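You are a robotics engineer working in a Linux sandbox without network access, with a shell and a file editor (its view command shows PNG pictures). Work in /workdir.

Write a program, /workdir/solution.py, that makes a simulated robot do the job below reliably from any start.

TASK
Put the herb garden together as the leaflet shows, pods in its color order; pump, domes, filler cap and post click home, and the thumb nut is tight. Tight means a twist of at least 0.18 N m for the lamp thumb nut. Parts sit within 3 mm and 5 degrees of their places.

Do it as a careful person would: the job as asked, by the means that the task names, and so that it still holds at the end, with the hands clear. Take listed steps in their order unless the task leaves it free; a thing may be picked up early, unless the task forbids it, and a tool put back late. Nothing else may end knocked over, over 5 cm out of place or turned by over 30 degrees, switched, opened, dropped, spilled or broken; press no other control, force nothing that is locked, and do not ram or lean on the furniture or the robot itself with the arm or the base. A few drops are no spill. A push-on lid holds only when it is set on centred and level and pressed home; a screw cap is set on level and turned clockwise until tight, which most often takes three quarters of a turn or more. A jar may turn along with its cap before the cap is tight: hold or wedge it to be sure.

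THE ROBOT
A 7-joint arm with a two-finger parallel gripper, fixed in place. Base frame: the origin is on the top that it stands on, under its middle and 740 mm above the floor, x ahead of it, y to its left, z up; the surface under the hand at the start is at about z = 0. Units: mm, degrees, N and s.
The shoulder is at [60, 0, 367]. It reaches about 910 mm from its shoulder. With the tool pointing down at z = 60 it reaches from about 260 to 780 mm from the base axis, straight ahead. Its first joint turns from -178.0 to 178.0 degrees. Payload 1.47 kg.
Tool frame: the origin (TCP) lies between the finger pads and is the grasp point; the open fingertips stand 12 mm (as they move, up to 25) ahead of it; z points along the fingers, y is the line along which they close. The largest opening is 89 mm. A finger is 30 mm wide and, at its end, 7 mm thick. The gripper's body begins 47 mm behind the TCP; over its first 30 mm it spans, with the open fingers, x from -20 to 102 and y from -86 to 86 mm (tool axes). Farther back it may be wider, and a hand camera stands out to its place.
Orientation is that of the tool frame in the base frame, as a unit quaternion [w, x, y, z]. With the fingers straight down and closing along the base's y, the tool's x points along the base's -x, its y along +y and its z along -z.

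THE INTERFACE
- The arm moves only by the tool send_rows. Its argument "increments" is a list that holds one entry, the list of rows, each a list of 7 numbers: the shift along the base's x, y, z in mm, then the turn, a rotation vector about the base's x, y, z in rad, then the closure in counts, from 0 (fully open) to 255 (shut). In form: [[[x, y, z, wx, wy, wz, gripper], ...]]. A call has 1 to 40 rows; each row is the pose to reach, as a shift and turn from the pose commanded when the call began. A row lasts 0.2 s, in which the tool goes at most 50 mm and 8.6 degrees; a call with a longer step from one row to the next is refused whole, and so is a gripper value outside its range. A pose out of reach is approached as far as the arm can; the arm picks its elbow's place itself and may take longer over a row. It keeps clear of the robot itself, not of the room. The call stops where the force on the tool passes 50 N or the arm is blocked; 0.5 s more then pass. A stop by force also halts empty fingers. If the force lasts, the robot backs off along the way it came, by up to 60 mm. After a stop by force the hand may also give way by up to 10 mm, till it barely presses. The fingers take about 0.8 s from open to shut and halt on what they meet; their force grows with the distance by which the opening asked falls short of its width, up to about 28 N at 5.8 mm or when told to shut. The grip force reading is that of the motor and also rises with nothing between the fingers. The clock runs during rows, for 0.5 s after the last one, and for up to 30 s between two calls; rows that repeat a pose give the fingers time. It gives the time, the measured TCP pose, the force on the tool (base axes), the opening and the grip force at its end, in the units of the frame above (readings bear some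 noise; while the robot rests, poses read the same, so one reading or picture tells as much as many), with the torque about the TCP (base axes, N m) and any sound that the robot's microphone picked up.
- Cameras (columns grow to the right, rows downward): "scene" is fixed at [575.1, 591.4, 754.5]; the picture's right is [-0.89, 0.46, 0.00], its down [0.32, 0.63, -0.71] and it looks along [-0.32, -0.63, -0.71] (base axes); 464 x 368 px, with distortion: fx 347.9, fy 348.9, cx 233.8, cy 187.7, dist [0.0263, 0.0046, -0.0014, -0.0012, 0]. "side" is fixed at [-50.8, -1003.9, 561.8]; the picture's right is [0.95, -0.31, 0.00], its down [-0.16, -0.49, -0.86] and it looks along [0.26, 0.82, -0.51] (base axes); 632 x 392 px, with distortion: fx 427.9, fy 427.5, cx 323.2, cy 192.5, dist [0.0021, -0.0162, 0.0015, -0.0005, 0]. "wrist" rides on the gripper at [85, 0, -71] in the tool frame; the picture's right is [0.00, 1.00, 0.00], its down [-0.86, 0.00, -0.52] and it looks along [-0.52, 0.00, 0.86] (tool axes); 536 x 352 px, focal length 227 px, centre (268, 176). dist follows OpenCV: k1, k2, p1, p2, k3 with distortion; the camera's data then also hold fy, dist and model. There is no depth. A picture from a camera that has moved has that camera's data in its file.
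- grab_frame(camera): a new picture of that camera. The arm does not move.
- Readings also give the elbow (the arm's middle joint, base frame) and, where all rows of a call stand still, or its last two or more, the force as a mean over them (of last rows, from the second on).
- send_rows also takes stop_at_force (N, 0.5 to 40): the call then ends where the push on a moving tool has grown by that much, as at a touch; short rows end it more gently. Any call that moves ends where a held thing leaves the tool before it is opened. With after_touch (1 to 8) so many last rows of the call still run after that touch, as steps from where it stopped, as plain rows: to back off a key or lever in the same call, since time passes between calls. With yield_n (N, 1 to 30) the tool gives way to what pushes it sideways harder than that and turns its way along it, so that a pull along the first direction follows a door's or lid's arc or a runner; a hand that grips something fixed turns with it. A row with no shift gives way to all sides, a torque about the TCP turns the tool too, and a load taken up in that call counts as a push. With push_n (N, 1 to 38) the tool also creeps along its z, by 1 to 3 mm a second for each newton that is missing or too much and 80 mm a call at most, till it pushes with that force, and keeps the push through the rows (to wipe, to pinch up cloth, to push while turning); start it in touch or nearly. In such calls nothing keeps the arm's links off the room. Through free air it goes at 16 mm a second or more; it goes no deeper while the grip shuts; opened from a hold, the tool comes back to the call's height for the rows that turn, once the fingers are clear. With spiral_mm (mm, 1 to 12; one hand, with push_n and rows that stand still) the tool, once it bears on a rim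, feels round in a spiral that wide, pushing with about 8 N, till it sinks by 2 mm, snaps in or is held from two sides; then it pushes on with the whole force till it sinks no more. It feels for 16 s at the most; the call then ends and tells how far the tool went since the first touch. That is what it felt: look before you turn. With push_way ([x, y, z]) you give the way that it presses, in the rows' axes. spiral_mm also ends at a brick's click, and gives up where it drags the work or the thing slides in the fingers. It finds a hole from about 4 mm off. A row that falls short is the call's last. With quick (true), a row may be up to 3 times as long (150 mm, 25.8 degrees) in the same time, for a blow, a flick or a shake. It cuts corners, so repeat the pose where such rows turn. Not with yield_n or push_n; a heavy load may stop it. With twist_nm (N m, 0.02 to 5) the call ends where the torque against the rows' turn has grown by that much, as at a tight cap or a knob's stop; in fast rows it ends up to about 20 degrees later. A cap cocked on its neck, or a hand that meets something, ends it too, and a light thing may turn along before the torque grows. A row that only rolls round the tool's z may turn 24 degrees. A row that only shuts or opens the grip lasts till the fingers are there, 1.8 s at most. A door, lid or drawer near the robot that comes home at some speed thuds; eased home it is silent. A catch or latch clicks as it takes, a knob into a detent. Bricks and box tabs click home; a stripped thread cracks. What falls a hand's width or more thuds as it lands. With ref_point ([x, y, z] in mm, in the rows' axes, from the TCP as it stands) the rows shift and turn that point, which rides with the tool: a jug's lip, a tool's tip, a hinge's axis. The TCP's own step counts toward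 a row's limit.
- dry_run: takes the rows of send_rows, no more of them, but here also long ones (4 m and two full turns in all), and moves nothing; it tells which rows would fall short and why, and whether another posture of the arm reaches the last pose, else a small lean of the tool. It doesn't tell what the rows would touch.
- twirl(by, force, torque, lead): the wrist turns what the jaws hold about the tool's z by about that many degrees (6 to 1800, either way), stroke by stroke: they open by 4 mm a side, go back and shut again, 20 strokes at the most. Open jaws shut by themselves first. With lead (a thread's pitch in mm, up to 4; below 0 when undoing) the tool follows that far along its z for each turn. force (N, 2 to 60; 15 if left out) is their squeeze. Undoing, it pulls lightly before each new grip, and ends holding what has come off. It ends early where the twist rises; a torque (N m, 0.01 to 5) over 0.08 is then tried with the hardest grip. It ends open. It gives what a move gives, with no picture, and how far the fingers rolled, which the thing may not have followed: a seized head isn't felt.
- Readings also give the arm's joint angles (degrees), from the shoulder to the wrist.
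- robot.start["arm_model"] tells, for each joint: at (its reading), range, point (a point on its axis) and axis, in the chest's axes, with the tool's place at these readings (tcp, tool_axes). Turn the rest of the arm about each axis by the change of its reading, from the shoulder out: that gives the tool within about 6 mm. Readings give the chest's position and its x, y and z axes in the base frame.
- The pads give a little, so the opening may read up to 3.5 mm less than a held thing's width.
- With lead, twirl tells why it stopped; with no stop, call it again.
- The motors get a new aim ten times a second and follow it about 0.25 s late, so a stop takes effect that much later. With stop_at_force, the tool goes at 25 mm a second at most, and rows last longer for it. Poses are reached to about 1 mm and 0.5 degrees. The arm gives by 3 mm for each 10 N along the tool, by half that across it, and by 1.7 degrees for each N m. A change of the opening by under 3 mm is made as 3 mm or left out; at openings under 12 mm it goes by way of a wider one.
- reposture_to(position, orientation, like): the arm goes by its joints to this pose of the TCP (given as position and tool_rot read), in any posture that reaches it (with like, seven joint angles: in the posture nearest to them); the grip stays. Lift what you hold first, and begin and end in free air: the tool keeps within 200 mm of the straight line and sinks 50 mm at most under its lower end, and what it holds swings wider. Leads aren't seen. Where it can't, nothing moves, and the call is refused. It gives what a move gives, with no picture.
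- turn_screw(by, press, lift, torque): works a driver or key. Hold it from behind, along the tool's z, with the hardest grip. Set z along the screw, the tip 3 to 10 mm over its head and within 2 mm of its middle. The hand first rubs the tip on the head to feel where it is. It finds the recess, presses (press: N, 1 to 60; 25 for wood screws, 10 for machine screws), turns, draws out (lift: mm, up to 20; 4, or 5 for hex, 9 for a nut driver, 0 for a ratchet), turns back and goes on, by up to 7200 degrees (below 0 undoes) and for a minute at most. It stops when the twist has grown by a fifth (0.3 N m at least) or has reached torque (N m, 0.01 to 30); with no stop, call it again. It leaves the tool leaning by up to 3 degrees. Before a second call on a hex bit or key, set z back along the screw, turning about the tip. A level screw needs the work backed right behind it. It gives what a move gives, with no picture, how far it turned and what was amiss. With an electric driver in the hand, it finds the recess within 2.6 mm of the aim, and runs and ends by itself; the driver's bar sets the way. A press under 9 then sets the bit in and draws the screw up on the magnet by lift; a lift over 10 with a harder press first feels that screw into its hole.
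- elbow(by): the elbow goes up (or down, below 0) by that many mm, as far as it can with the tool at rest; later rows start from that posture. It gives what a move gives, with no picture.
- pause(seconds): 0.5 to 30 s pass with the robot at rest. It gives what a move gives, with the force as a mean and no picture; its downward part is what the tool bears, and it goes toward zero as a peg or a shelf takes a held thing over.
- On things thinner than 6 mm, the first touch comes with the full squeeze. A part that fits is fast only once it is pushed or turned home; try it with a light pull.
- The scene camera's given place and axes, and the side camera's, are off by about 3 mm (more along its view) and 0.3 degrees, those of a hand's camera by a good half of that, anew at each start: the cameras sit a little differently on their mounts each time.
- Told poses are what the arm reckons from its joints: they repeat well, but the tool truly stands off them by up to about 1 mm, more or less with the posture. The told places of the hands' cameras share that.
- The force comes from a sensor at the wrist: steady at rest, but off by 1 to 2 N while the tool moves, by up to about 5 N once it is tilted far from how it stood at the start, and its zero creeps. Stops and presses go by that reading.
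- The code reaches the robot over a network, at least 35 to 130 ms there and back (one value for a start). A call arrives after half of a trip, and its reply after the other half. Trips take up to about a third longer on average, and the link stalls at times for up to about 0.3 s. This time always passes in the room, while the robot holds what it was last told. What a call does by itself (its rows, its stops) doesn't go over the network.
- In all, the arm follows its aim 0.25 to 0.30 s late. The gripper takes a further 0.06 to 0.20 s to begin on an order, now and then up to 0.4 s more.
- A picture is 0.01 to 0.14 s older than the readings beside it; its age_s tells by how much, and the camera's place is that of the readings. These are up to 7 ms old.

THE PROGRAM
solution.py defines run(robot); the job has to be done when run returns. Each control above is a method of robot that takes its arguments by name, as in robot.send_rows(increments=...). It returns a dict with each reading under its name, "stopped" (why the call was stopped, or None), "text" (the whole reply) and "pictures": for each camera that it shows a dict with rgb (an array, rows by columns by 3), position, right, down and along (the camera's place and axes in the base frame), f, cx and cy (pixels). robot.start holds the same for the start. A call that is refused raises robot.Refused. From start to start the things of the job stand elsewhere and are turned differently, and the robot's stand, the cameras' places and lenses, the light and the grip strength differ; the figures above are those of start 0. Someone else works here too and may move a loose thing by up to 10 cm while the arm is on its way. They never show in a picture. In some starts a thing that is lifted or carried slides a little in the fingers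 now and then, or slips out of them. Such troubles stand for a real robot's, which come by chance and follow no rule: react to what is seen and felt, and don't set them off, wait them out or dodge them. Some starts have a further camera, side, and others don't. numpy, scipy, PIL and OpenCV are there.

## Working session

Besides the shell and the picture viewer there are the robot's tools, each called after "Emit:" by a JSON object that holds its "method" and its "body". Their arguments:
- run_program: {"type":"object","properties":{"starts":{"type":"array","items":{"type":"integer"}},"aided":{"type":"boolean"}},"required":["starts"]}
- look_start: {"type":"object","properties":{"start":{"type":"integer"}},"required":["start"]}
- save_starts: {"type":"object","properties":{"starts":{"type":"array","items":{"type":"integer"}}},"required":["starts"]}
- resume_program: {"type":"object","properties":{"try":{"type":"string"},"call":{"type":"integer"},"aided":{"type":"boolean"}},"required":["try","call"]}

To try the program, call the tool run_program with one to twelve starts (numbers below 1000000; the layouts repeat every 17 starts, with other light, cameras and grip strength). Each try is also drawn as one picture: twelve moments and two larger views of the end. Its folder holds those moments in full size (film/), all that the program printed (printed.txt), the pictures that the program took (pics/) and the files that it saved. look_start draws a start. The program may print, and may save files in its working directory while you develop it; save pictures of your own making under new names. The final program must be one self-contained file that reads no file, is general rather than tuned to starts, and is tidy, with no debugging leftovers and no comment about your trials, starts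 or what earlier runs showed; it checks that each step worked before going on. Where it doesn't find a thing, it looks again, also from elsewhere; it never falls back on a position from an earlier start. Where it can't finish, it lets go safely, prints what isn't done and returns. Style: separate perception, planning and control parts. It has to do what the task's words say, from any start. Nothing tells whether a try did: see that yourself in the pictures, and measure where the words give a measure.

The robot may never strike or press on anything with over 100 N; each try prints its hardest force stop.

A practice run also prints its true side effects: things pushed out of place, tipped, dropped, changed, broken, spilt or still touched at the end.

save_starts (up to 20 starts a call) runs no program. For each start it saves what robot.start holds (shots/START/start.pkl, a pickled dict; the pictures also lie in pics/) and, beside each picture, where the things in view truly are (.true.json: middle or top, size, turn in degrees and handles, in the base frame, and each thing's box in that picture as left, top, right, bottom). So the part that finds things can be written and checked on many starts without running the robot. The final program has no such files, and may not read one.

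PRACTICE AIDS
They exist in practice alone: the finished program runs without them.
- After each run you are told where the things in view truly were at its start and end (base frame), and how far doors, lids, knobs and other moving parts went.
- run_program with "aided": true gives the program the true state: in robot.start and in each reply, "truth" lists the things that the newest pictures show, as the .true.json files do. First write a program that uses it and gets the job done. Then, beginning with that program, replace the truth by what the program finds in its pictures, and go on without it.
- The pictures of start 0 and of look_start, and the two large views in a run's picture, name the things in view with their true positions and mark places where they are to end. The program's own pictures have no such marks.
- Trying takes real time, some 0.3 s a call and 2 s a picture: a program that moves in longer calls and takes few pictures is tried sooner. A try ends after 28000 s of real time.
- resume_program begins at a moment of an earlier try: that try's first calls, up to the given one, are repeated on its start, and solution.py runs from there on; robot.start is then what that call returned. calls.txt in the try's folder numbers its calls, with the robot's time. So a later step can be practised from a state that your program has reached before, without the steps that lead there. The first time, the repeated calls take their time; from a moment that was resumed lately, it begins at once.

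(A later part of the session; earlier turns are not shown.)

```bash
cd /workdir && cat src/g_job.py
```

```text
# =============================================================================
# 5. The job
# =============================================================================

TOUCH = 5.0                 # N, the push that counts as a touch
FULL_PUSH = 40.0            # N, more than any part needs to click
PUSH_IN_GRIP = {DOME: 8.0, PUMP: 22.0, CAP: 22.0, POST: 22.0}   # N, what the grip passes on without sliding
DOME_SQUEEZE = 5.0          # by how much the jaws shut on a dome, which must not be squeezed hard
PROUD = 4.0                 # a part that stands higher than this above its seat sits badly
NUT_TWIST, NUT_LEAD = 0.27, 1.25
ASLANT = (10, 0, -10, LOOK_DOWN, 25)    # the tilts, best first, from which it shows how a part lies
INSERTIONS = 2              # how often a part is offered to its seat in one grip
PECKS, GOLDEN_ANGLE = 48, 137.5

# Levels above which the hand travels: over anything at all, and over the small loose parts wherever they may be.
OVER_ALL, OVER_PARTS = Thing(TABLE, upright(0, 0, 268)), Thing(TABLE, upright(0, 0, 66))

INNER_RING = survey_ring(390, 450, np.linspace(-115, 85, 9), 90)
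OUTER_RINGS = (survey_ring(600, 410, np.linspace(-100, 100, 11), -90),
               survey_ring(330, 420, np.linspace(-100, 100, 8), -90),
               survey_ring(560, 410, np.linspace(-110, 110, 11), 90))


class Job:
    """The arm, what it knows of the table, and what it holds."""

    def __init__(self, robot):
        self.arm, self.scene, self.load, self.steps = Arm(robot), None, None, []
        self.aim = None         # the tool pose that the hand last made for
        self.lost_at = None     # where to look first for a part that has gone missing

    def attempt(self, name, action, tries):
        """Does an action, and after each trouble anew; tells whether it came through."""
        for _ in range(tries):
            self.aim = None
            try:
                action()
                return True
            except Trouble as trouble:
                print(f"{name}: {trouble}")
                if self.aim is not None and not isinstance(trouble, Dropped):
                    self.scene.shunned.append(self.aim)
        return False

    # ---- Getting about ----

    @property
    def hand(self):
        return Hand(self.load.grip.width, self.load.kind, self.load.in_hand) if self.load else Hand(self.arm.opening)

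    def travel(self, goal, level=OVER_PARTS):
        """Goes through free air to a pose; from a posture that has no way there, the arm is eased first."""
        arm, things = self.arm, [*(self.scene.things if self.scene else [Thing(STAND, np.eye(4))]), level]
        stations = route(arm.joints, goal, self.hand, things)
        if stations is None and np.isfinite(strain_at(goal, arm.opening, things)):
            self.rise_to(HIGH_UP)
            arm.follow(way_to_ease(arm.joints, self.hand, things))
            stations = route(arm.joints, goal, self.hand, things)
        if stations is None:
            raise Trouble("there is no free way")
        for joints in stations:
            arm.swing(joints)

    def approach(self, stop):
        """Travels to where the way in to a stop begins."""
        self.aim = stop.tool
        self.travel(stop.way_in[-1])

    def leave(self, corners, planned_start):
        """Follows a way out that was planned from a pose close to the tool's."""
        error = inverse(planned_start) @ self.arm.tool
        tools = [tool @ error for tool in (planned_start, *corners)]
        if not self.arm.follow([tool for a, b in zip(tools, tools[1:]) for tool in between(a, b, 14, 4)]):
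            raise Trouble(f"the way out was blocked ({self.arm.stopped})")

    def get_clear(self):
        """Brings the hand from wherever it is into free air."""
        arm = self.arm
        if self.hand.gaps(arm.tool, [*self.scene.things, OVER_PARTS], 25).min() < (20 if self.load else 6):
            if not self.load:
                arm.set_jaws(min(arm.opening + 8, FULL_OPENING))
            arm.shift(8 * UP)
            corners = way_out(arm.tool, LIFT, self.hand, self.scene.things) or [raised(arm.tool, LIFT)]
            self.leave(corners, arm.tool)

    def rise_to(self, height):
        """Goes straight up to a height, or as far as the arm can."""
        if self.arm.tool[2, 3] < height:
            self.arm.follow(between(self.arm.tool, raised(self.arm.tool, height - self.arm.tool[2, 3]), 30))

    # ---- Looking ----

    def tour(self, ring):
        """Pictures from those poses of a ring that can be reached over the table, beginning at its nearer end."""
        scene, pictures = self.scene, []
        if scene:
            ring = [tool for tool in ring if scene.on_table(tool[None, :3, 3], 110)[0]]
        blind = not scene or scene.lacking([LEAFLET, TANK, HOLDER])
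        self.arm.set_jaws(FULL_OPENING)
        for tool in ring[::-1] if ring and apart(ring[-1], self.arm.tool) < apart(ring[0], self.arm.tool) else ring:
            try:
                self.rise_to(HIGH_UP if blind else 150)
                self.travel(tool, OVER_ALL if blind else OVER_PARTS)
                pictures.append(self.arm.picture())
            except Trouble as trouble:
                print(f"a view is left out: {trouble}")
        return pictures

    def views_from(self, ring):
        return [View(*picture, self.arm.mount) for picture in self.tour(ring)]

    def views_at(self, point, distance, count, tilts=(LOOK_DOWN, 0, -35), subject=()):
        """Views of a point from up to so many different sides."""
        views, yaws = [], list(range(0, 360, 30))
        self.arm.set_jaws(FULL_OPENING)
        while len(views) < count:
            tool = plan_view(point, distance, [*self.scene.things, OVER_PARTS], yaws, tilts, subject)
            if tool is None:
                break
            yaws = [yaw for yaw in yaws if abs(wrap(yaw - yaw_of(tool) - 180)) > 70]
            try:
                self.travel(tool)
                views.append(self.arm.look())
            except Trouble as trouble:
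                print(f"a view is left out: {trouble}")
                self.get_clear()
        return views

    def survey(self):
        """Finds the table, the kit and the leaflet, and reads the pods' order."""
        self.scene, mount = None, self.arm.mount
        pictures = self.tour(INNER_RING)
        if not pictures:
            raise Trouble("the arm cannot look over the table")
        mount.balance_on_wood([picture for picture, _, _ in pictures])
        views = [View(*picture, mount) for picture in pictures]
        outline = table_outline(views)
        if outline is None:
            raise Trouble("the table cannot be made out")
        scene = self.scene = Scene(outline)
        for ring in OUTER_RINGS:
            views += self.views_from(ring)
            gather(scene, LARGE, views)
            calibrate(mount, [thing for thing in scene.things if thing.kind in (TANK, DECK, LAMP)], views, scene.blinds)
            read_table(scene, views)
            if not scene.lacking():
                break
        if scene.lacking([TANK, LEAFLET]):
            raise Trouble("the tank or the leaflet cannot be found")
        leaflet = scene.first(LEAFLET)
        order = read_order(views, leaflet)
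        if order is None:
            panel = carry(leaflet.pose, LEAFLET_PODS.mean(axis=0))
            order = read_order(self.views_at(panel, 200, 3, (20, 0, 35, LOOK_DOWN), [leaflet]), leaflet)
        if order is None:
            raise Trouble("the pods' order cannot be read from the leaflet")
        self.steps = leaflet_steps(scene.first(TANK), order)

    def forget(self, part):
        self.scene.loose.remove(part)
        self.lost_at = part.middle

    def pick_out(self, kind, views, centre=(0, 0, 0), radius=1000.0):
        """Adds a part to the scene if the views seem to show it, and views from close by bear that out."""
        scene = self.scene
        if kind in IN_HOLDER and scene.all_of(HOLDER):
            look_in_holder(scene, views)
        if kind is POST and scene.lacking([POST]):
            find_standing_post(scene, views, centre, radius)
        for guess in Seeker(scene, kind, views).sightings(centre, radius, 5)[:3] if scene.lacking([kind]) else ():
            if guess.score > 0.55 and scene.lacking([kind]):
                scene.loose.append(guess.thing)
                close_by = self.views_at(guess.thing.middle, 150 + kind.radius, 3, ASLANT, [guess.thing])
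                scene.loose.remove(guess.thing)
                sightings = Seeker(scene, kind, close_by + views).sightings(guess.thing.middle, kind.radius + 20, 2)
                if sightings and sightings[0].score > 0.8:
                    scene.add(right_way_round(scene, sightings[0].thing, close_by))

    def look_for(self, kind):
        """Looks for a part that the scene lacks: where it was lost, then over the whole table. Gives what is found."""
        scene, centre, views, known = self.scene, self.lost_at, [], list(self.scene.loose)
        self.lost_at = None
        if centre is not None:
            views = self.views_at(np.r_[centre[:2], 30], 350, 3, (-5, LOOK_DOWN, 10, -35))
            locate_garden(scene, scene.built[0].middle, views)
            self.pick_out(kind, views, centre, 300)
        for ring in (INNER_RING, *OUTER_RINGS):
            if scene.lacking([kind]):
                views = views[-12:] + self.views_from(ring)
                self.pick_out(kind, views)
        return [part for part in scene.loose if part.kind is kind and part not in known]

    # ---- Taking a part ----

    def measure(self, part):
        """Measures a loose part from where the hand is; gives how far that has moved it."""
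        sighting, before = sight_again(self.scene, part, [self.arm.look()]), part.middle
        if not present(sighting, 0.45):
            raise Trouble("the part is not where it was")
        part.pose = sighting.thing.pose
        return np.linalg.norm(part.middle - before)

    def take(self, transfer, by_feel=False):
        """Takes a part as planned and lifts it. If that fails, the part is looked for anew."""
        arm, part, grip, stop = self.arm, transfer.part, transfer.grip, transfer.pick
        unplace = inverse(part.pose)
        arm.set_jaws(grip.wide)
        self.approach(stop)
        try:
            doubtful = not by_feel and (self.measure(part) > 3 or len(stop.way_in) > 1)
            for corner in stop.way_in[::-1]:
                arm.glide(part.pose @ unplace @ corner, 10)
            if doubtful:
                self.measure(part)
                arm.glide(part.pose @ unplace @ stop.way_in[0], 10)
            if not arm.feel(part.pose @ unplace @ stop.tool, TOUCH):
                raise Trouble("the fingers met something on their way to the part")
            arm.settle(part.pose @ unplace @ stop.tool)
            arm.grasp(grip, grip.width - DOME_SQUEEZE if part.kind is DOME else 0.0)
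        finally:
            self.forget(part)
        self.load = Load(Thing(part.kind, part.pose @ stop.spin), grip, arm.look(), self.scene.blinds)
        self.lost_at = None
        self.leave(stop.way_out, stop.tool)

    def fetch(self, step):
        """Gets a part for a step into the hand, in a grip with which it can be fitted."""
        scene, first_choice = self.scene, []
        if self.lost_at is not None or not scene.loose_of(step.kind):
            first_choice = self.look_for(step.kind)
        for _ in range(4):
            transfer = plan_step(scene, step, first_choice) or plan_step(scene, step, scene.loose_of(step.kind))
            if transfer is None:
                for part in scene.loose_of(step.kind):
                    self.forget(part)
                raise Trouble("no part for it can be found and reached")
            self.take(transfer)
            if transfer.target.is_seat:
                return
            first_choice = [self.set_down(transfer.target)]
            if transfer.grip.least < transfer.grip.width:
                self.forget(first_choice[0])
                first_choice = self.look_for(step.kind)
        raise Trouble("the part cannot be got into the right grip")

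    # ---- Setting a part down ----

    def hover(self, target):
        """Carries the part over a target and sees, against two backgrounds, how it sits in the fingers.
        Gives the stop there and the views."""
        arm, stop = self.arm, plan_put(self.scene, self.load.kind, self.load.grip, target)
        if stop is None:
            self.load.attempts = INSERTIONS
            raise Trouble("the part cannot be set down in this grip")
        self.approach(stop)
        views = [arm.look()]
        self.rise_to(arm.tool[2, 3] + 30)
        views.append(arm.look())
        self.load.follow(views)
        return stop, views

    def let_go(self):
        self.arm.set_jaws(self.load.grip.loose)
        self.load = None

    def set_down(self, target):
        """Sets the part down at a target that is not its seat, and gives it as it stands there."""
        arm, part = self.arm, Thing(self.load.kind, target.pose)
        stop, _ = self.hover(target)
        goal = target.pose @ stop.spin @ inverse(self.load.in_hand)
        arm.glide(raised(goal, target.hover), 14)
        if arm.feel(raised(goal, 20), TOUCH):
            arm.feel(raised(goal, -8), 3, 2)
        if arm.above(goal) > 12 * (1 + self.load.refusals):
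            self.load.refusals += 1
            raise Trouble("the part meets something on its way down")
        self.let_go()
        self.scene.loose.append(part)
        self.leave(stop.way_out, stop.tool)
        return part

    def put_aside(self):
        """Sets the part down wherever there is room. How it has come to rest will be looked at anew; only the post,
        which is tall and hard to see, stays in the scene."""
        target = plan_aside(self.scene, self.load.thing(self.arm.tool), self.load.grip, self.load.origin)
        if target is None:
            self.load.attempts = 0
            raise Trouble("there is no room to set the part down")
        part = self.set_down(target)
        if part.kind is not POST:
            self.forget(part)

    # ---- Fitting a part ----

    def lower(self, step, goal):
        """Lowers the part toward its seat until it touches; gives how far it stands above the seat then."""
        arm = self.arm
        if arm.feel(raised(goal, step.entry + 4), TOUCH):
            arm.settle(raised(goal, step.entry + 4))
            arm.feel(raised(goal, -3), TOUCH, 3)
        return arm.above(goal)

    def lay_in(self, step, goal):
        """Lays the deck in the tank; while its lip meets the rim, it is tried a little to each side."""
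        for offset in 1.7 * self.load.attempts * np.array([(0, 0), (-1, 0), (1, 0), (0, -1), (0, 1)]):
            height = self.lower(step, shifted(goal, step.target.pose[:3, :2] @ offset))
            if height < step.rim:
                return
            self.arm.shift(10 * UP)
            if height > step.entry + 3:
                break
        raise Trouble("the deck does not go into the tank")

    def peck(self, step, goal):
        """Tries a long part, which a spiral would only swing in the fingers, at places ever further round the one
        where it has missed its hole."""
        arm, clear = self.arm, max(self.arm.above(goal), step.entry) + 3.5
        for number in range(2, PECKS):
            aim = shifted(goal, np.sqrt(number) * turn("z", GOLDEN_ANGLE * number)[:, 0])
            arm.follow([raised(arm.tool, clear - arm.above(goal)), raised(aim, clear)])
            arm.feel(raised(aim, -3), TOUCH, 2.5)
            if arm.above(goal) < step.rim:
                return

    def push_in(self, step, goal):
        """Brings the part into its hole and down to its seat, as firmly as the grip allows."""
        arm, unladen = self.arm, self.arm.force
        if self.lower(step, goal) > step.rim and not arm.clicked:
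            if step.kind in IN_HOLDER:
                self.peck(step, goal)
            else:
                arm.feel_round(unladen)
        if 6 < arm.above(goal) < step.rim and not arm.clicked:
            arm.feel(raised(arm.tool, -arm.above(goal)), 2 * TOUCH, 3)
        if arm.above(goal) < step.rim and (step.kind in CLICKING or arm.above(goal) > 1.5):
            arm.bear_down(PUSH_IN_GRIP.get(step.kind, 2 * TOUCH), arm.above(goal) + 1.5, unladen)
        step.fast = step.kind in CLICKING and arm.clicked
        if arm.above(goal) > min(step.rim + 1, 8) and not step.fast:
            raise Trouble(f"the part stops {arm.above(goal):.0f} mm above its seat")

    def insert(self, step):
        """Carries the part over its seat, measures both, and lets it go in the seat."""
        arm, scene, load = self.arm, self.scene, self.load
        load.attempts += 1
        stop, views = self.hover(step.target)
        doubt = 0.5 if step.kind is DECK else 2.0       # the deck hides most of the tank
        held = [load.thing(view.tool) for view in views]
        if not measure_garden(scene, step.base.part, step.target.pose[:3, 3], views, held, doubt):
            self.rise_to(arm.tool[2, 3] + 120)
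            if not find_again(scene, scene.built, [arm.look()], [load.thing(arm.tool)]):
                load.attempts = INSERTIONS
            raise Trouble("the garden is not where it was")
        goal = step.target.pose @ stop.spin @ inverse(load.in_hand)
        arm.glide(raised(goal, step.hover), 10)
        arm.sounds.clear()
        if step.kind is NUT:
            self.lower(step, goal)
            arm.lean_on(4)
            self.load = None
            self.build_in(step)
            self.turn_nut(step)
        else:
            (self.lay_in if step.kind is DECK else self.push_in)(step, goal)
            self.let_go()
            self.build_in(step)
        self.leave(stop.way_out, stop.tool)

    def build_in(self, step):
        step.part = Thing(step.kind, step.target.pose)
        self.scene.built.append(step.part)

    def unseat(self, step):
        """Notes that a step's part is not in its seat after all."""
        self.scene.built.remove(step.part)
        self.lost_at, step.part, step.proud, step.fast = step.part.middle, None, None, False

    def check(self, step):
        """Makes sure by pictures, from other sides too if need be, that the part is in its seat."""
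        if not (seated(self.scene, step.part, [self.arm.look()])
                or seated(self.scene, step.part, self.views_at(step.part.middle, 240, 2))):
            step.proud = PROUD / 2
            raise Trouble("the part is not seen in its seat")

    def measure_tank(self):
        """Measures the tank, which the pump's push may have shoved, before the deck comes to hide it."""
        self.rise_to(170)
        locate_garden(self.scene, self.scene.built[0].middle, [self.arm.look()])

    def retrieve(self, step):
        """Takes a part that sits badly off its seat again."""
        part = Thing(step.kind, raised(step.target.pose, step.proud))
        self.unseat(step)
        transfer = to_seat(self.scene, part, step, np.inf)
        if transfer:
            self.scene.loose.append(part)
            self.take(transfer, by_feel=True)
            self.load.attempts = INSERTIONS

    # ---- Making a part fast ----

    def touch_top(self, step, force=0.0):
        """Sets the fingertips on a part in its seat and, unless it sits badly, presses with a force.
        Gives how far the part stands above its seat at the end."""
        arm, stop = self.arm, plan_touch(self.scene, step)
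        if stop is None:
            raise Trouble("the part's top cannot be reached")
        self.approach(stop)
        arm.set_jaws(CROWNS[step.kind][0])
        arm.glide(raised(stop.tool, 22), 10)
        unladen = arm.force
        arm.sounds.clear()
        missing = arm.feel(raised(stop.tool, -5), TOUCH, 3)
        if force and not missing and arm.above(stop.tool) < PROUD:
            arm.bear_down(force, PROUD + 2, unladen)
        height = arm.above(stop.tool)
        step.fast = step.fast or (step.kind in CLICKING and arm.clicked)
        if missing:
            self.unseat(step)
        self.leave(stop.way_in, stop.tool)
        if missing:
            raise Trouble("the part is not in its seat")
        return height

    def press(self, step):
        """Presses a part home: it has to click, or else bear the full push right down in its seat."""
        height = self.touch_top(step, FULL_PUSH)
        if not step.fast and height > 0:
            step.proud = height
            raise Trouble(f"the part does not click and stands {height:.1f} mm above its seat")

    def turn_nut(self, step):
        """Turns the nut between the jaws until it is tight or the arm has wound itself up, and lets it go."""
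        arm, posture = self.arm, self.arm.joints
        for _ in range(4):
            step.fast = arm.twirl(720, NUT_TWIST, NUT_LEAD)
            if arm.stopped or arm.opening < 25 or np.abs(arm.joints - posture)[:6].max() > 30:
                break
        arm.set_jaws(50)

    def tighten(self, step):
        """Goes on with the nut until it is tight and all the way down; one that has jammed higher up comes off."""
        arm, grip = self.arm, min(grips_of(NUT, (0,)), key=lambda grip: grip.drawback)
        for _ in range(4):
            height = self.touch_top(step)
            if step.fast and height < 2.5:
                return
            stop = plan_pick(self.scene.without(step.part), Thing(NUT, raised(step.target.pose, max(height, 0))), grip)
            if stop is None:
                break
            arm.set_jaws(grip.wide)
            self.approach(stop)
            if not arm.feel(stop.tool, TOUCH):
                break
            if step.fast:
                arm.twirl(-1080, 2 * NUT_TWIST, -NUT_LEAD)
                arm.set_jaws(grip.wide)
                step.proud = step.entry
                raise Trouble("the nut has jammed on its way down")
            self.turn_nut(step)
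            self.leave(stop.way_in, stop.tool)
        raise Trouble("the nut is not tight yet")

    # ---- A step as a whole ----

    def advance(self, step):
        """Does what is left of a step, from whatever state a trouble has left."""
        if self.load and self.arm.held_width is None:
            fallen, self.load = self.load.thing(self.arm.tool), None
            self.lost_at = fallen.middle
            if apart(fallen.pose, step.target.pose) < 20:
                self.build_in(step)
        self.get_clear()
        if step.proud is not None:
            self.retrieve(step)
        if self.load and self.load.attempts >= INSERTIONS:
            self.put_aside()
            middle = self.scene.built[0].middle
            locate_garden(self.scene, middle, self.views_at(middle, 380, 2))
        if step.part is None:
            if not self.load:
                self.fetch(step)
            self.insert(step)
        if step.kind is NUT:
            self.tighten(step)
        elif not step.fast:
            self.check(step)
            if step.kind in CLICKING:
                self.press(step)
        if step.kind is PUMP:
            self.measure_tank()
        step.done = True

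    def stand_down(self):
        """Sets down what the hand holds and brings the hand clear."""
        if self.arm.held_width is None:
            self.load = None
        self.get_clear()
        if self.load:
            self.put_aside()

    def give_up_load(self):
        """Lowers what the hand still holds onto whatever is under it, and lets it go there."""
        if self.load and self.arm.held_width is not None:
            self.arm.feel(raised(self.arm.tool, -self.arm.tool[2, 3]), TOUCH)
            self.let_go()
            self.rise_to(HIGH_UP)

    def withdraw(self):
        """Takes the hand well away from the work."""
        corners = way_out(self.arm.tool, LIFT, self.hand, self.scene.things)
        if corners:
            self.leave(corners, self.arm.tool)


def run(robot):
    """Surveys the table and takes the leaflet's steps in their order, up to one that cannot be done."""
    job = Job(robot)
    if not job.attempt("survey", job.survey, 3):
        print("Not done: nothing is put together.")
        return
    for step in job.steps:
        if not job.attempt(step.name, functools.partial(job.advance, step), 12):
            if not job.attempt("standing down", job.stand_down, 3):
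                job.attempt("letting go", job.give_up_load, 2)
            break
    job.attempt("withdrawing", job.withdraw, 1)
    undone = ", ".join(step.name for step in job.steps if not step.done)
    print(f"Not done: {undone}." if undone else "The herb garden is put together.")
```

```bash
cd /workdir && cat src/c_scene.py
```

```text
# ---- The whole scene --------------------------------------------------------

def table_outline(views):
    """Corners of the wooden top that the views show."""
    step, line = 10.0, np.arange(-1100.0, 1100.0, 10.0)
    places = np.stack(np.meshgrid(line, line, [0.0]), axis=-1)[:, :, 0]
    wood, seen = np.zeros((2, len(line), len(line)))
    for view in views:
        index = view.index(places)
        wood += view.fit_of(("wood",))[index]
        seen += view.open[index]
    mask = cv2.morphologyEx((wood > 0.5 * seen).astype(np.uint8), cv2.MORPH_OPEN, np.ones((5, 5), np.uint8))
    patches = cv2.findContours(mask, cv2.RETR_EXTERNAL, cv2.CHAIN_APPROX_SIMPLE)[0]
    if not patches:
        return None
    largest = max(map(cv2.contourArea, patches))
    outline = np.vstack([patch for patch in patches if cv2.contourArea(patch) > 0.25 * largest])
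    return cv2.boxPoints(cv2.minAreaRect(outline)) * step + line[0]


def sides_of(corners):
    """Middle, inward normal and length of each side of a convex outline."""
    for a, b in zip(corners, np.roll(corners, 1, axis=0)):
        normal = unit(np.array([a[1] - b[1], b[0] - a[0]]))
        yield (a + b) / 2, normal * np.sign((corners.mean(axis=0) - a) @ normal), np.linalg.norm(b - a)


class Scene:
    """What is known of the table: the fixtures, the loose parts, and the parts that are built in."""

    def __init__(self, outline):
        self.outline = outline
        self.top, self.stand = Thing(TABLE, np.eye(4)), Thing(STAND, np.eye(4))
        long_sides = sorted(sides_of(outline), key=lambda side: -side[2])[:2]
        middle, normal, _ = max(long_sides, key=lambda side: -side[0] @ side[1])
        wall = Thing(WALL, upright(*(middle + 5 * normal), 0, np.degrees(np.arctan2(normal[0], -normal[1]))))
        self.fixtures, self.loose, self.built = [self.top, self.stand, wall], [], []
        self.shunned = []       # tool poses at which something has gone wrong

    @property
    def things(self):
        return self.fixtures + self.loose + self.built

    @property
    def blinds(self):
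        """The things that may hide others."""
        return [thing for thing in self.things if thing.kind not in (TABLE, WALL)]

    def without(self, part):
        """The scene less one part."""
        rest = copy.copy(self)
        rest.loose = [thing for thing in self.loose if thing is not part]
        rest.built = [thing for thing in self.built if thing is not part]
        return rest

    def all_of(self, kind):
        return [thing for thing in self.things if thing.kind is kind]

    def loose_of(self, kind):
        return [part for part in self.loose if part.kind is kind]

    def first(self, kind):
        return next(iter(self.all_of(kind)), None)

    def lacking(self, kinds=tuple(KIT)):
        return [kind for kind in kinds if len(self.all_of(kind)) < KIT[kind]]

    def add(self, thing):
        if thing.kind is TANK:
            self.built.insert(0, thing)
        else:
            (self.loose if thing.kind.bands else self.fixtures).append(thing)
        if thing.kind is LEAFLET:
            self.fixtures.append(Thing(LEAFLET_PROP, thing.pose @ inverse(LEAFLET.stance)))

    def on_table(self, places, margin=0.0):
        """Which places lie inside the table's outline by at least the margin."""
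        depths = [(places[:, :2] - middle) @ normal for middle, normal, _ in sides_of(self.outline)]
        return np.min(depths, axis=0) > margin

    def vacant(self, places):
        """Those of some places that lie on the table, and that no known thing stands on."""
        places = places[self.on_table(places, 5)]
        free = np.ones(len(places), bool)
        for thing in self.blinds:
            if thing.kind not in (RACK, HOLDER, *IN_HOLDER):
                near = free & (np.linalg.norm(places[:, :2] - thing.middle[:2], axis=1) < thing.kind.radius + 3)
                free[near] = thing.distance(places[near] + 8 * UP) > 3
        return places[free]


def credible(sighting):
    return sighting.match > 0.5 and sighting.fit.support > 0.3 and sighting.score > 1.08


def nearness(a, b):
    """Distance between two things; below 0 where they claim the same room."""
    return min(other.distance(carry(one.pose, one.kind.skin)).min() for one, other in ((a, b), (b, a)))


def gather(scene, kinds, views):
    """Looks for what the scene lacks of some kinds, standing on the table, and adds the most credible sightings."""
    sightings, added = [], []
    for kind in scene.lacking(kinds):
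        sightings += search(template_of(kind), views, scene, KIT[kind] - len(scene.all_of(kind)) + 3)
    for sighting in sorted(filter(credible, sightings), key=lambda sighting: -sighting.score):
        if scene.lacking([sighting.thing.kind]) and all(nearness(sighting.thing, thing) > -2 for thing in added):
            added.append(sighting.thing)
            scene.add(sighting.thing)


def best_of(kind, frames, views, others):
    """The one of some rough poses at which a kind lies best on the pictures' edges, with its support."""
    things = [Thing(kind, frame) for frame in frames]
    fits = [align([one], views_of(one, views), others, level_frame(one), level_doubt(one, 4, 5)) for one in things]
    return max(((fit.support, thing) for fit, thing in zip(fits, things)), key=lambda pair: pair[0], default=(0, None))


def find_rack(scene, views):
    """Finds the rack, which is as wooden as the table, by its row of dark holes."""
    holes = [hole.thing.pose[:2, 3] for hole in search(template_of(RACK_HOLE), views, scene, 14) if hole.score > 1]
    frames, pitch = [], RACK_PLACES[1] - RACK_PLACES[0]
    for a, b in itertools.combinations(holes, 2):
        if abs(np.linalg.norm(b - a) - pitch) < 4:
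            heading = np.degrees(np.arctan2(*(b - a)[::-1]))
            frames += [upright(*a, 0, heading) @ upright(-x, 0) for x in RACK_PLACES[:3]]
    support, rack = best_of(RACK, frames, views, scene.blinds)
    if support > 0.3:
        scene.add(rack)


def find_holder(scene, views):
    """Finds the gauge by its orange top, the post by its shiny top nearby, and the holder under the two."""
    best, found, post = 1.3, (), template_of(POST)
    for gauge in search(template_of(GAUGE), views, scene, 4)[:2]:
        frames = [gauge.thing.pose @ upright(0, 0, 0, yaw) @ inverse(IN_HOLDER[GAUGE]) for yaw in range(0, 360, 3)]
        places = np.array([frame[:3, 3] for frame in frames])
        matches = post.match(places, 0, post.sights(places, views, scene.blinds))
        frame = frames[matches.argmax()]
        group = [Thing(HOLDER, frame), Thing(POST, frame @ IN_HOLDER[POST]), gauge.thing]
        fit = align(group, views, scene.blinds, gauge.thing.pose, (1, 1, 0, 0, 0, 6))
        if gauge.score + matches.max() + fit.support > best:
            best, found = gauge.score + matches.max() + fit.support, group
    for thing in found:
        scene.add(thing)


def find_again(scene, group, views, held=()):
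    """Follows a rigid group of things that may have been shoved some way; tells whether the views show it."""
    others = [*(thing for thing in scene.blinds if thing not in group), *held]
    centre, best, motion = pose(group[0].middle), 0.33, None
    for (x, y, _), yaw in itertools.product(grid_of(np.zeros(3), 120, 40), (0, -20, 20)):
        start = centre @ upright(x, y, 0, yaw) @ inverse(centre)
        large = [Thing(thing.kind, start @ thing.pose) for thing in group if thing.kind.radius > 60]
        fit = align(large, views, others, level_frame(large[0]), (24, 24, 0, 0, 0, 11))
        if fit.count > 40 and fit.support > best:
            best, motion = fit.support, large[0].pose @ inverse(group[0].pose)
    for thing in group if motion is not None else ():
        thing.pose = motion @ thing.pose
    return motion is not None


def look_in_holder(scene, views):
    """Finds the gauge or the post back in the holder, wherever that has got to."""
    holder = scene.first(HOLDER)
    inside = [part for part in scene.loose if part.kind in IN_HOLDER and holder.distance(part.pose[None, :3, 3])[0] < 0]
    if find_again(scene, [holder, *inside], views):
        for kind in scene.lacking(IN_HOLDER):
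            sighting = sight_again(scene, Thing(kind, holder.pose @ IN_HOLDER[kind]), views, 2.0)
            if present(sighting):
                scene.add(sighting.thing)


def rest_on_rack(scene, part, views):
    """A part that stands in one of the rack's holes stands on the rack's floor."""
    for rack in scene.all_of(RACK):
        if part.pose[2, 3] < 1 and part.stands and rack.distance(part.pose[None, :3, 3] + 15 * UP)[0] < 0:
            part.pose = raised(part.pose, RACK_FLOOR)
            align([part], views_of(part, views), scene.blinds, level_frame(part), level_doubt(part, 5, 0))


def read_order(views, leaflet):
    """The pods' colours from left to right as the leaflet draws them, or None if they can't be made out."""
    shifts = grid_of(np.zeros(3), 7, 1.0)
    spots = carry(leaflet.pose, shifts[:, None, None] + LEAFLET_PODS[:, None] + grid_of(np.zeros(3), 2, 1.0))
    best, order = 0.45, None
    for view in views:
        index = view.index(spots)
        fits = {colour: view.fit_of((colour,))[index].mean(axis=2) for colour in POD_COLOURS}
        for colours in itertools.permutations(POD_COLOURS):
            each = np.array([fits[colour][:, place] for place, colour in enumerate(colours)])
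            score = (0.5 * each.mean(axis=0) + 0.5 * np.sort(each, axis=0)[1]).max()
            if score > best:
                best, order = score, colours
    return order


def read_table(scene, views):
    """Adds to the scene what it lacks and the views show standing on the table."""
    gather(scene, LARGE, views)
    if scene.lacking([HOLDER]):
        find_holder(scene, views)
    known = list(scene.loose)
    gather(scene, SMALL, views)
    if scene.lacking([RACK]):
        find_rack(scene, views)
    for part in scene.loose:
        if part not in known:
            rest_on_rack(scene, part, views)


# ---- Measuring again from close by ------------------------------------------

@functools.lru_cache(maxsize=None)
def fine_skin(kind):
    """Points close together on a kind, and the paint of each; the mouths of holes have none."""
    points, paints = kind.shape.skin(3.0)
    for x, y, radius, _ in kind.shape.bores:
        paints[np.hypot(points[:, 0] - x, points[:, 1] - y) < radius + 2] = None
    return points, paints


def paint_share(thing, views, others):
    """How much of what the views should show of a thing has its paints."""
    points, coats = fine_skin(thing.kind)
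    every = len(points) // 1200 + 1
    points, coats, fits = carry(thing.pose, points[::every]), coats[::every], [np.zeros(1)]
    for view in views:
        shown = view.shows(points) & ~hidden_by([thing, *others], thing, points, view.eye)
        fits += [view.fit_of((coat,))[view.index(points[shown & (coats == coat)])] for coat in set(coats) - {None}]
    return float(np.concatenate(fits).mean())


def sight_again(scene, thing, views, shift=4.0):
    """A new sighting of a thing near the place where it is known to be."""
    others, seen = [other for other in scene.blinds if other is not thing], Thing(thing.kind, thing.pose)
    fit = align([seen], views, others, level_frame(seen), level_doubt(seen, shift, shift))
    return Sighting(seen, paint_share(seen, views, others), fit)


def present(sighting, plain=0.75):
    """Whether a sighting bears out that a thing is where it was thought to be. Where its paints match plainly,
    fewer of its edges have to."""
    painted = sighting.match > 0.2 or sighting.thing.kind is POST
    return painted and sighting.fit.support > (0.3 if sighting.match > plain else 0.42)


def measure_garden(scene, base, point, views, held=(), shift=4.0):
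    """Measures the built-in parts as one, then the base that takes the next part at a point.
    Tells whether the views bear out where they are."""
    others = [*(thing for thing in scene.blinds if thing not in scene.built), *held]
    before = [thing.pose for thing in scene.built]
    fit = align(scene.built, views, others, pose(point), (shift, shift, 0, 0, 0, shift / 3))
    if fit.support < 0.25 or fit.count < 20:
        for thing, frame in zip(scene.built, before):
            thing.pose = frame
        return fit.count < 20
    if base is not scene.built[0]:
        align([base], views, others + scene.built, pose(point), (1, 1, 0, 0, 0, 0.4 if base.kind is DECK else 0))
    return True


def locate_garden(scene, point, views):
    """Measures the garden near a point, and seeks it round about if it is not where it was."""
    if not measure_garden(scene, scene.built[0], point, views):
        find_again(scene, scene.built, views)


def seated(scene, part, views):
    """Whether the views show a built-in part in its seat, and the deck lying level there."""
    locate_garden(scene, part.middle, views)
    if part.kind is DECK:
        seen = Thing(DECK, part.pose)
        align([seen], views, scene.without(part).blinds, level_frame(seen), (2, 2, 4, 5, 2, 1))
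        if lean_of(seen.pose) > 2.2:
            return False
    return present(sight_again(scene, part, views, 2.0))


class Load:
    """A part in the fingers: the pose at which it was gripped, and its edges as the camera saw them then."""

    def __init__(self, part, grip, view, others):
        self.kind, self.grip, self.origin = part.kind, grip, part.pose
        self.attempts = self.refusals = 0       # how often it was offered to its seat, and could not be set down
        self.in_hand = self.gripped = inverse(view.tool) @ part.pose
        self.gripped[1, 3] -= (self.gripped @ grip.frame)[1, 3]
        seen = self.thing(view.tool)
        align([seen], [view], others, self._pads(view), (1.5, 0.5, 1.5, 0.5, 1.5, 0.5))
        self.likeness = likeness_of(seen, view, others)

    @staticmethod
    def _pads(view):
        """A frame between the pads whose y is the closing line and whose z points up."""
        closing = view.tool[:3, 1]
        across = unit(np.cross(closing, UP))
        return pose(carry(view.tool, (0, 0, 12)), np.c_[across, closing, np.cross(across, closing)])

    def thing(self, tool):
        return Thing(self.kind, tool @ self.in_hand)

    def follow(self, views):
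        """Takes in how the part has slid since it was gripped. The more it would have had to move, and the less
        that goes with its weight, the better the views have to show it."""
        pads, views = inverse(views[0].tool) @ self._pads(views[0]), [view.from_tool() for view in views]
        foot, offsets = self.gripped[:3, 3], carry(inverse(pads) @ self.gripped, self.kind.skin)
        swing = np.degrees(1.5 / np.hypot(offsets[:, 0], offsets[:, 2]).max())
        guesses = [(0, 0, (0.8, 0.4, 0.8, 0.3, swing, 0.3))]
        guesses += [(sink, 0, (0.8, 0.5, 5, 2 * swing + 2, swing, 0.3)) for sink in (4, 12, 19)]
        guesses += [(sink, pivot, (3, 0.5, 6, 1.5, 7, 0.3)) for sink in (0, 10) for pivot in (0, -13, 13)]
        best, slide = 0.25, np.eye(4)
        for sink, pivot, doubt in guesses:
            seen = Thing(self.likeness, pads @ nudge((0, 0, -sink, 0, pivot, 0)) @ inverse(pads))
            support = align([seen], views, [], pads, doubt).support
            x, y, z = (carry(seen.pose, foot) - foot) @ pads[:3, :3]
            score = support - 0.025 * np.hypot(x, y) - max(0.02 * z, -0.005 * z)
            if score > best:
                best, slide = score, seen.pose
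        ray = unit(pads[:3, 3] - views[0].eye)      # a small slide along this line hardly shows, and is left out
        doubtful = np.clip((slide @ pads - pads)[:3, 3] @ ray, -1.2, 1.2) * ray
        self.in_hand = shifted(slide, -doubtful) @ self.gripped
```

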